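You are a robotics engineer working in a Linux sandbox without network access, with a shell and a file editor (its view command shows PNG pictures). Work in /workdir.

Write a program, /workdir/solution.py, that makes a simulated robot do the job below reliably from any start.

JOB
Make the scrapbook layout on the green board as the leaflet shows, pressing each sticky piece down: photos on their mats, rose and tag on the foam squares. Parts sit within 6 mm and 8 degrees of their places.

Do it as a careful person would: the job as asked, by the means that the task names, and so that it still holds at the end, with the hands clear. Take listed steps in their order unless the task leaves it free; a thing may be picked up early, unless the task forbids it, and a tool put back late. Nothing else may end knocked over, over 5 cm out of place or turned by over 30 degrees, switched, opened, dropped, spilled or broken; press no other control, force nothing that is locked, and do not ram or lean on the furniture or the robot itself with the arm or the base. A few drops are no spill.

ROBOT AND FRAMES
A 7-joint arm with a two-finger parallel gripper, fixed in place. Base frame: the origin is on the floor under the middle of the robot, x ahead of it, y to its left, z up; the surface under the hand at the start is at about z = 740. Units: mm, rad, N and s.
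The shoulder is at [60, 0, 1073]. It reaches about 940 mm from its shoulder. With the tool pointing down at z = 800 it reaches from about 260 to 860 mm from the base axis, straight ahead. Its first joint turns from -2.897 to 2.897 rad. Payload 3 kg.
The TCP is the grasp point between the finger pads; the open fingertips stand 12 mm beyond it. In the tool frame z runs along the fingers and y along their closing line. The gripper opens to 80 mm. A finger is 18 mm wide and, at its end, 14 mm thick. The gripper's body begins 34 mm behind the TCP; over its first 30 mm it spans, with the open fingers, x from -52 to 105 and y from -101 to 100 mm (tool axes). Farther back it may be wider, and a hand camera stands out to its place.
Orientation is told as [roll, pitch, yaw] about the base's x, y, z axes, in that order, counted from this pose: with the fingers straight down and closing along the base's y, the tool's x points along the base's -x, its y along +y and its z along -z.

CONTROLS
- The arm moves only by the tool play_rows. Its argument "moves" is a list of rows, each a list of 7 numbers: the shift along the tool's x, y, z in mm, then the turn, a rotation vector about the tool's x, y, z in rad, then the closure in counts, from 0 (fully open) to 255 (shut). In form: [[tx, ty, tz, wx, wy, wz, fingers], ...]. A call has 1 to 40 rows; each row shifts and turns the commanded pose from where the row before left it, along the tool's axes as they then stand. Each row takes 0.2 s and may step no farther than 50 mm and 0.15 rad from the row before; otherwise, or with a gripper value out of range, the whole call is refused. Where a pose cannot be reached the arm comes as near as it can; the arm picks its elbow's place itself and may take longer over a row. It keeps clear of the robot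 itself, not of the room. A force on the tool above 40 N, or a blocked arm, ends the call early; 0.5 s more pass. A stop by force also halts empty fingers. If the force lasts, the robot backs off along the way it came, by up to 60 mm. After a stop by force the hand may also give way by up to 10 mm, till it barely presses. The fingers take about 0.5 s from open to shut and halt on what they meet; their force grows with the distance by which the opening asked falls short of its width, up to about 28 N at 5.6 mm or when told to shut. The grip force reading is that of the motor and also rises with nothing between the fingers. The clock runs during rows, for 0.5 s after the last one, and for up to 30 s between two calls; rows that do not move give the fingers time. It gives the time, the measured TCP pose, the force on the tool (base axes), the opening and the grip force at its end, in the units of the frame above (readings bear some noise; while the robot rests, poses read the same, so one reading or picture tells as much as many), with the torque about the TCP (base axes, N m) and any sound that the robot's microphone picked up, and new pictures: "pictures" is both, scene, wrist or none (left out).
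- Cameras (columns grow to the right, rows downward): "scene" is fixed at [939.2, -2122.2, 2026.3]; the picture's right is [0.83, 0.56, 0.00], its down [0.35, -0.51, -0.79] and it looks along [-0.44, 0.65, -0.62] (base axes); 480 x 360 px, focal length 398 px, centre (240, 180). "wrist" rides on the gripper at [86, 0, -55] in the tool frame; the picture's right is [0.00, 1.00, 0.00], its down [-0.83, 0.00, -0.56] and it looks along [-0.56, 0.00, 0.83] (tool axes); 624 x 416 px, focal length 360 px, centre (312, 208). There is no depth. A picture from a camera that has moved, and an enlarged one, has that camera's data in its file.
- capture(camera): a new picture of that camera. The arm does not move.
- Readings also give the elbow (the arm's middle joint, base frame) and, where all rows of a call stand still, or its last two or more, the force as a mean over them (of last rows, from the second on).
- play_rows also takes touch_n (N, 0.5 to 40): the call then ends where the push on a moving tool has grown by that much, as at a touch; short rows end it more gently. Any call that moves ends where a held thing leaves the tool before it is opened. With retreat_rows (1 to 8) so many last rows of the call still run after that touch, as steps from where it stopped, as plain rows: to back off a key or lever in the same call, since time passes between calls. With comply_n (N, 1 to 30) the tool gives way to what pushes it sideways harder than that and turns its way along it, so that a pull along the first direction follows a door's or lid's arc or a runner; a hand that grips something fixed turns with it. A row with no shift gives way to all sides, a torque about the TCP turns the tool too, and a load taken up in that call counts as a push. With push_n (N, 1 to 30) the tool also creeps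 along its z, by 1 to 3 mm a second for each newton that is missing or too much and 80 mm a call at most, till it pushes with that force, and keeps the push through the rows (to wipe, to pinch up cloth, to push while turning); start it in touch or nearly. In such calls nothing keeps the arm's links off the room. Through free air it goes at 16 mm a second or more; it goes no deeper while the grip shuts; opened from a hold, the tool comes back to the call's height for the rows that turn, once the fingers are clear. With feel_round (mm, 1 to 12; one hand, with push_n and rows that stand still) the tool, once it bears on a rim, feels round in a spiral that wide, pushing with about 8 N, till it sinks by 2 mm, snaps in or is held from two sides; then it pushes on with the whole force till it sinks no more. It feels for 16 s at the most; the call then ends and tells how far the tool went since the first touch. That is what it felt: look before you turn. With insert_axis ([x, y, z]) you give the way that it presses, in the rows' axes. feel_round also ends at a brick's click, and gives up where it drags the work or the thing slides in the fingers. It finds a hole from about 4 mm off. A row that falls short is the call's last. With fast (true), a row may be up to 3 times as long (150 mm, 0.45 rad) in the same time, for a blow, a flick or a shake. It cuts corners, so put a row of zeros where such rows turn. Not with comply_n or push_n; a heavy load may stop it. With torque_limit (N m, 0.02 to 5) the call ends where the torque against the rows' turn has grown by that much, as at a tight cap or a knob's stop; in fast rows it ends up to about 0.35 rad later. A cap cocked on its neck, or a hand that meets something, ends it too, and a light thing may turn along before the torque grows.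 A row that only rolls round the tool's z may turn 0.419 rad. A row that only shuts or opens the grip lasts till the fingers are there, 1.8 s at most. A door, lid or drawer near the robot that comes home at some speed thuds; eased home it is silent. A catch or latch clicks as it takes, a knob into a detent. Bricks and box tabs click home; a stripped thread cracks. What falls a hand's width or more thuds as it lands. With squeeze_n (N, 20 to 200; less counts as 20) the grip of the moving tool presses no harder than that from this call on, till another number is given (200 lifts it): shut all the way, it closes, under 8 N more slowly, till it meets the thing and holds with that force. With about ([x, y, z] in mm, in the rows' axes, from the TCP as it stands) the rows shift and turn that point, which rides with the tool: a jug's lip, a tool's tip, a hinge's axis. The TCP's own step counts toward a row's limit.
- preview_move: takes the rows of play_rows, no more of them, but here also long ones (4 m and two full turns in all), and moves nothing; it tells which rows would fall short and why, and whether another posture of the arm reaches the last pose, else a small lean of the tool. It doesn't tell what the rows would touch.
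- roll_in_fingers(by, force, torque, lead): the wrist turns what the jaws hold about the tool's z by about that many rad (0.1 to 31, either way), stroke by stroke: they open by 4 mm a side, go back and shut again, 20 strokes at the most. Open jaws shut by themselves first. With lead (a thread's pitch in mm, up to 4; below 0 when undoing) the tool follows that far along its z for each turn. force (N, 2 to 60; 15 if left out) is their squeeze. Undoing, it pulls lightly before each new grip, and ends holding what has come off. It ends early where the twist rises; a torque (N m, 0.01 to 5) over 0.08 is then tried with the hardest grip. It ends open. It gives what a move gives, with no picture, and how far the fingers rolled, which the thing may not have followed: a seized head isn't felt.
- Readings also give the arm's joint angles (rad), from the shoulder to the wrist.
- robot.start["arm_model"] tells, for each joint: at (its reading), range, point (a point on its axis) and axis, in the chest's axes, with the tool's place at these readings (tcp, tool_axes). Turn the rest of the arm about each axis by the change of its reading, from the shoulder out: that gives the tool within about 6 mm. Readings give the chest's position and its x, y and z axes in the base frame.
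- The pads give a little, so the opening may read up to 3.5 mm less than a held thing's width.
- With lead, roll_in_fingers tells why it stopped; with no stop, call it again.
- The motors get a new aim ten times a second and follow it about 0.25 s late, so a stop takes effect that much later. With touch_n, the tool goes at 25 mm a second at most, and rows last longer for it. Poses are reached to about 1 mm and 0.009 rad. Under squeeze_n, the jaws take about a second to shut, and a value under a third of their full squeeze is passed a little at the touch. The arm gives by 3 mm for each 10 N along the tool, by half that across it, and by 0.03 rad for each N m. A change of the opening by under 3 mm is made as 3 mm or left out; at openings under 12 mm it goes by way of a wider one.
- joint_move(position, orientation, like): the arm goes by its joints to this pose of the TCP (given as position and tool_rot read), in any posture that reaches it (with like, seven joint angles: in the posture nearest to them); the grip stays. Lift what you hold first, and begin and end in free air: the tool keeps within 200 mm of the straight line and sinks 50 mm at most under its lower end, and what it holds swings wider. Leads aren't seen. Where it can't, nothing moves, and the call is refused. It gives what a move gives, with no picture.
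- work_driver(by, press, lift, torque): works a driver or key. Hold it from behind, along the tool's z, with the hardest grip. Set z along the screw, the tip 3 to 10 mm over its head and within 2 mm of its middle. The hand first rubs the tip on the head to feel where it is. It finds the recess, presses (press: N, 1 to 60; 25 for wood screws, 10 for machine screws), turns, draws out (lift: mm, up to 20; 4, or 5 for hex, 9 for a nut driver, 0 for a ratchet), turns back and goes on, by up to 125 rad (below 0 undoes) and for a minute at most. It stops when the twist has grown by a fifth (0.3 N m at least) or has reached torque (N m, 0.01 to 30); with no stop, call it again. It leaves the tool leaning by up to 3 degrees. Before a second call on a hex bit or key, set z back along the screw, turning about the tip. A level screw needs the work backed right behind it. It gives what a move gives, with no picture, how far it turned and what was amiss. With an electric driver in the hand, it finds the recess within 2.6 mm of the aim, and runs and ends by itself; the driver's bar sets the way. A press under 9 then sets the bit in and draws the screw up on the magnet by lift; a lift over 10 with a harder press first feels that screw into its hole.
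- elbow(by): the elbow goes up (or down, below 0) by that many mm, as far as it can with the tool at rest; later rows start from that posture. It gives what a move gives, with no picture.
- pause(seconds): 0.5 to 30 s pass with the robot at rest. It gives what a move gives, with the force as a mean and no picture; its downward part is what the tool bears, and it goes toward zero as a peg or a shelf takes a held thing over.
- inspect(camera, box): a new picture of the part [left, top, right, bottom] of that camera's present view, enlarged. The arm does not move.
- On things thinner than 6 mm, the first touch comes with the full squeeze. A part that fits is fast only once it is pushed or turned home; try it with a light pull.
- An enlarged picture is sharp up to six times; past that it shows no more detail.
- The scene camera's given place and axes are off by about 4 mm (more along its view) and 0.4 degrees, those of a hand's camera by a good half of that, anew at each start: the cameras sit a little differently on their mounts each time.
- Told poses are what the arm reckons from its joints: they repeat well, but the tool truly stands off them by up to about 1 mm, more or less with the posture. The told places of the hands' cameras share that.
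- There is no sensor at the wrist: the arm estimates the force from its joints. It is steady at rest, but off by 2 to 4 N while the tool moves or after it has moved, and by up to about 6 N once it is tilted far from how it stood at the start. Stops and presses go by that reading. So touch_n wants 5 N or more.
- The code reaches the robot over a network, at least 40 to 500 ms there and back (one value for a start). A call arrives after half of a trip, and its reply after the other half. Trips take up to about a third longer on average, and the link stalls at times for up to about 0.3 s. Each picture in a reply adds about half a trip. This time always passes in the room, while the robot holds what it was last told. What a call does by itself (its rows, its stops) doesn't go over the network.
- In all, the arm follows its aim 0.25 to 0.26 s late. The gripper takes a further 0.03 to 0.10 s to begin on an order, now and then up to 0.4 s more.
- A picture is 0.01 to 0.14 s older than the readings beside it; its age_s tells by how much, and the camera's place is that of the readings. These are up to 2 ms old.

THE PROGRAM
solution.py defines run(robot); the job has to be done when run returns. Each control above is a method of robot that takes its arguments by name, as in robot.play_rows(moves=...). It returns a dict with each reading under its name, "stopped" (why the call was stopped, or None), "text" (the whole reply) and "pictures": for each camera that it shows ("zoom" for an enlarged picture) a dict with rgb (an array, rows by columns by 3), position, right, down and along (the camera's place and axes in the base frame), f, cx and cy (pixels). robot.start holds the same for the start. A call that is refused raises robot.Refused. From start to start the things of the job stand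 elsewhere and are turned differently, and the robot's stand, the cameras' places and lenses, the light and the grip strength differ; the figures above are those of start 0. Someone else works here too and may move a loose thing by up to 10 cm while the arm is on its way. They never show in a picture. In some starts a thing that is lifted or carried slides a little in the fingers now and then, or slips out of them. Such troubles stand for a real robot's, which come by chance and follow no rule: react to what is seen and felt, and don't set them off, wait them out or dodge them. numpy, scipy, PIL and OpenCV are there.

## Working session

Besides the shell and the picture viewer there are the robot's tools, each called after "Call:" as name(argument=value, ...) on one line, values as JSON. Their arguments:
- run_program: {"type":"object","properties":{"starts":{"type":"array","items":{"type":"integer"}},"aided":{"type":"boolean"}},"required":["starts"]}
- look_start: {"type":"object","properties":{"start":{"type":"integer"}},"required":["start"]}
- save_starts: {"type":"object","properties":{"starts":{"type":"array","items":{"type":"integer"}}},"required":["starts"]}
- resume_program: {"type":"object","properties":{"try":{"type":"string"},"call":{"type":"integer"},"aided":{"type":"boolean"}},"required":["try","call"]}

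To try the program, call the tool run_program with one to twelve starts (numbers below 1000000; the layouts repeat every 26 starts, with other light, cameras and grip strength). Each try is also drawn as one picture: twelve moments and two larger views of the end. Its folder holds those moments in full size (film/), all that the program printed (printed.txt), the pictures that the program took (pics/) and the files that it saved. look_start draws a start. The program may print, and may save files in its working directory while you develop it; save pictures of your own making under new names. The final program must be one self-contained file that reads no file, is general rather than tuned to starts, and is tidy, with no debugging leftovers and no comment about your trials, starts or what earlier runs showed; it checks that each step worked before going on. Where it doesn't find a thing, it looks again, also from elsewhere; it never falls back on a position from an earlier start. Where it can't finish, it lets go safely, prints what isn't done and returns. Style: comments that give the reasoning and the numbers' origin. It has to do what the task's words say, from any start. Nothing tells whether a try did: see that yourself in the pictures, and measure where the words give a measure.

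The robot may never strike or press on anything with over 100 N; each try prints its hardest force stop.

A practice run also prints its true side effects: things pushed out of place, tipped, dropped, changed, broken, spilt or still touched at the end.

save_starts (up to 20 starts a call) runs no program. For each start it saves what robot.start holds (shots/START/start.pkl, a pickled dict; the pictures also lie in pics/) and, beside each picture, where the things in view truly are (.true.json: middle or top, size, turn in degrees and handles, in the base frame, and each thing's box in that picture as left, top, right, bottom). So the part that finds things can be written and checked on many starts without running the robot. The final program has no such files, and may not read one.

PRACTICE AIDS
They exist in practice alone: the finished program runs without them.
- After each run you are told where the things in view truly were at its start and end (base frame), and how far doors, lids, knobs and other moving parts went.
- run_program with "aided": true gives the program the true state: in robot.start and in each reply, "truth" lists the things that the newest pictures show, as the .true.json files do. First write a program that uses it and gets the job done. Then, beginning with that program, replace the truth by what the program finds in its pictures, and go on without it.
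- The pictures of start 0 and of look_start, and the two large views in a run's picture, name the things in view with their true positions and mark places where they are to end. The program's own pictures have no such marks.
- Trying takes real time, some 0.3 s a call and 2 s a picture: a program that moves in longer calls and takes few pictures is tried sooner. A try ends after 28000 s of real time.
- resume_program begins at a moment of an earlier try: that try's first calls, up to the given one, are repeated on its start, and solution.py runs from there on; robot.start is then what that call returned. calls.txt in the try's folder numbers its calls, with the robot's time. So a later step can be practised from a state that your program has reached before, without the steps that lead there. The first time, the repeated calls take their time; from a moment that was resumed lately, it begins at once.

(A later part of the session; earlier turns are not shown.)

```bash
cd /workdir && cmp solution.py dev/clean_052.py && echo same && wc -l solution.py && python -m py_compile solution.py && grep -n -i -E "open\(|pickle|truth|imread|np\.load|savez|imwrite" solution.py; ls; ls dev | head -80; echo; cat dev/chk.py
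```

```text
same
1384 solution.py
__pycache__
dev
g1.png
pics
runs
shots
solution.py
start0
tmp_show.py
aid.py
aided2.py
avg.pkl
aza.npy
aza.pkl
base.py
boards.py
bond.py
build.sh
cal.pkl
chk.py
clean_046.py
clean_052.py
col1.py
crop1.py
crop2.py
crop3.py
crop4.py
crop5.py
end046.txt
fallback_024.py
g1.py
g10.py
g11.py
g2.py
g3.py
g4.py
g5.py
g5a.txt
g6.py
g7.py
g8.py
g9.py
gl.py
layouts.py
log.py
mc.py
mc1.txt
mc2.txt
mos.py
o.png
old_p1_045.py
old_p2_045.py
old_p3_045.py
old_p4_045.py
old_p4_050.py
p1_model.py
p1_model_044.py
p2_vision.py
p3_arm.py
p4_job.py
p4_job_029.py
p4_job_030.py
p4_job_044.py
res.py
sum.sh
tilt.py
trace.py
tv1.py
tv2.py
tv3.py
tv4.py
tv5.py
tvlib.py
vis.py
x1.py
x2.py
x2b.py
x3.py
x4.py
x5.py
x6.py
x7.py
x8.py
x9.py
xb.sh

import sys, numpy as np
T=[('grey',5,-45,748),('azalea',5,-45,750),('red',94,-82,748),('lake',94,-82,750),('rose',-50,-16,753),('tag',94,-26,753),('sprig',-62,-86,748),('P',-4,42,749),('A',39,42,749),('R',82,42,749),('K',125,42,749)]
for line in open(sys.argv[1]):
    if not line.strip(): continue
    name,*items=line.split('|')
    v=[list(map(float,i.split())) for i in items]
    page,board=v[11],v[12]
    out=[]
    for ref in (page,board):
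        a=np.radians(ref[3]); R=np.array([[np.cos(a),-np.sin(a)],[np.sin(a),np.cos(a)]])
        e=[(np.linalg.norm(np.array(p[:2])-ref[:2]-R@t[1:3]),t[0]) for p,t in zip(v,T)]
        out.append('%.1f mm (%s)'%max(e))
    print(name,'worst vs page',out[0],' vs board',out[1],' turn',max(abs(p[3]-page[3]) for p in v[:11]),' dz',max(abs(p[2]-t[3]) for p,t in zip(v,T)))
```

```bash
cd /workdir && find . -maxdepth 3 -path '*052*' | head -60
```

```text
./dev/clean_052.py
./runs/052_start3038
./runs/052_start3038/film
./runs/052_start3038/calls.txt
./runs/052_start3038/solution.py
./runs/052_start3038/printed.txt
./runs/052_start3038/pics
./runs/052_start3038/film.png
./runs/052_start3036
./runs/052_start3036/film
./runs/052_start3036/calls.txt
./runs/052_start3036/solution.py
./runs/052_start3036/printed.txt
./runs/052_start3036/pics
./runs/052_start3036/film.png
./runs/052_start3039
./runs/052_start3039/film
./runs/052_start3039/calls.txt
./runs/052_start3039/solution.py
./runs/052_start3039/printed.txt
./runs/052_start3039/pics
./runs/052_start3039/film.png
./runs/052_start3028
./runs/052_start3028/film
./runs/052_start3028/calls.txt
./runs/052_start3028/solution.py
./runs/052_start3028/printed.txt
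./runs/052_start3028/pics
./runs/052_start3028/film.png
./runs/052_start3030
./runs/052_start3030/film
./runs/052_start3030/calls.txt
./runs/052_start3030/solution.py
./runs/052_start3030/printed.txt
./runs/052_start3030/pics
./runs/052_start3030/film.png
./runs/052_start3035
./runs/052_start3035/film
./runs/052_start3035/calls.txt
./runs/052_start3035/solution.py
./runs/052_start3035/printed.txt
./runs/052_start3035/pics
./runs/052_start3035/film.png
./runs/052_start3037
./runs/052_start3037/film
./runs/052_start3037/calls.txt
./runs/052_start3037/solution.py
./runs/052_start3037/printed.txt
./runs/052_start3037/pics
./runs/052_start3037/film.png
./runs/052_start3032
./runs/052_start3032/film
./runs/052_start3032/calls.txt
./runs/052_start3032/solution.py
./runs/052_start3032/printed.txt
./runs/052_start3032/pics
./runs/052_start3032/film.png
./runs/052_start3031
./runs/052_start3031/film
./runs/052_start3031/calls.txt
```

View /workdir/runs/052_start3034/film.png

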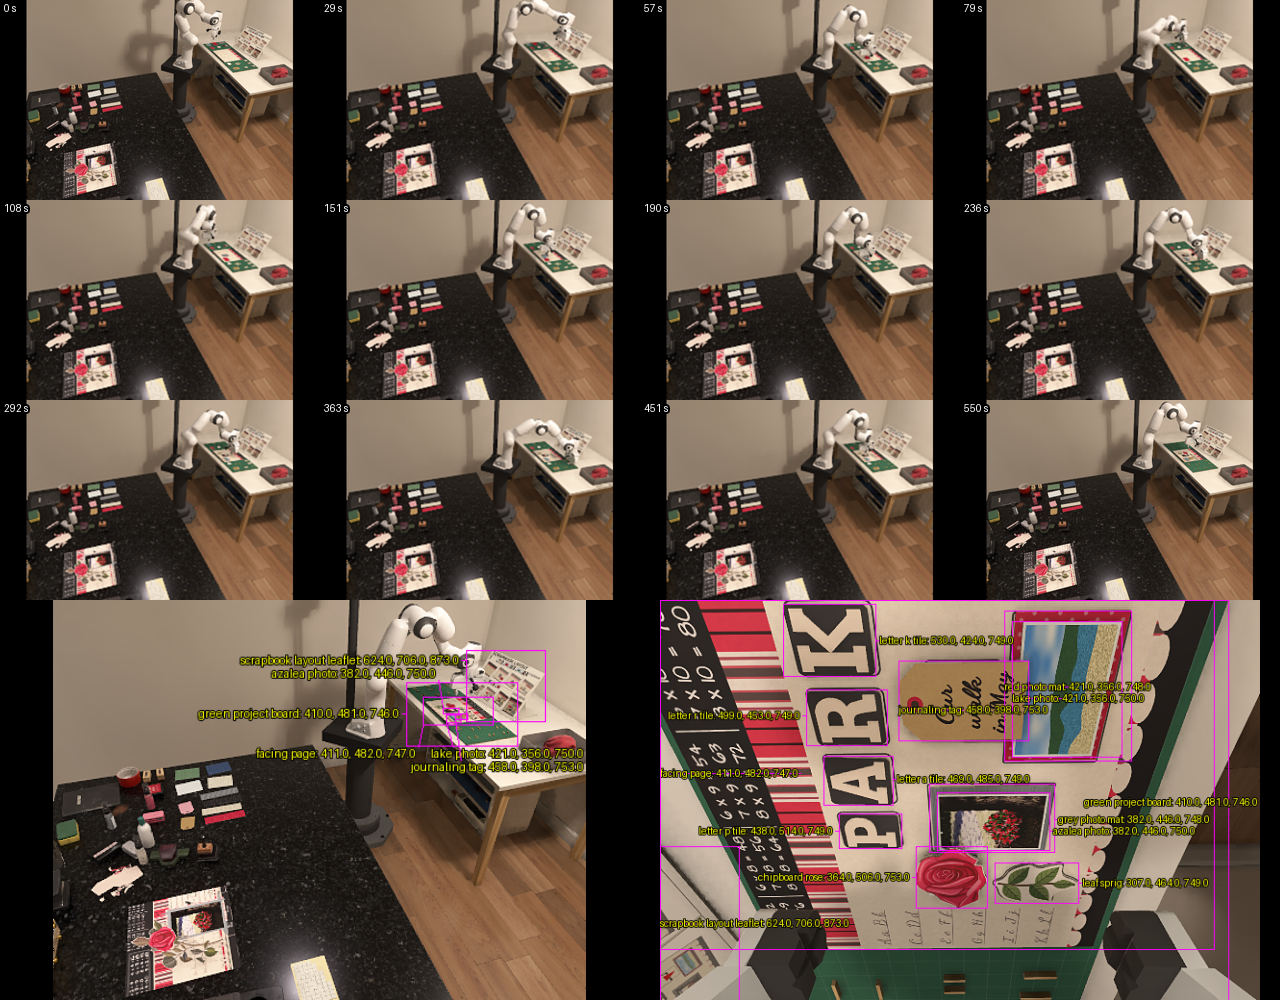

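```bash
cd /workdir && for d in runs/052_start*; do cmp -s $d/solution.py solution.py && s=same || s=DIFF; echo "== $d $s"; cat $d/printed.txt | tail -n 12; done
```

```text
== runs/052_start3028 same
All pieces are pressed down on their places.
== runs/052_start3029 same
All pieces are pressed down on their places.
== runs/052_start3030 same
Setback with the red mat: stopped in row 10: the held thing left the tool; the commanded pose is now the measured one.
All pieces are pressed down on their places.
== runs/052_start3031 same
All pieces are pressed down on their places.
== runs/052_start3032 same
All pieces are pressed down on their places.
== runs/052_start3033 same
All pieces are pressed down on their places.
== runs/052_start3034 same
Setback with the lake photo: stopped in row 17: the held thing left the tool; the commanded pose is now the measured one.
Setback with the left foam square: stopped in row 6: the held thing left the tool; the commanded pose is now the measured one.
All pieces are pressed down on their places.
== runs/052_start3035 same
All pieces are pressed down on their places.
== runs/052_start3036 same
All pieces are pressed down on their places.
== runs/052_start3037 same
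All pieces are pressed down on their places.
== runs/052_start3038 same
Setback with the right foam square: stopped in row 8: the held thing left the tool; the commanded pose is now the measured one.
All pieces are pressed down on their places.
== runs/052_start3039 same
All pieces are pressed down on their places.
```

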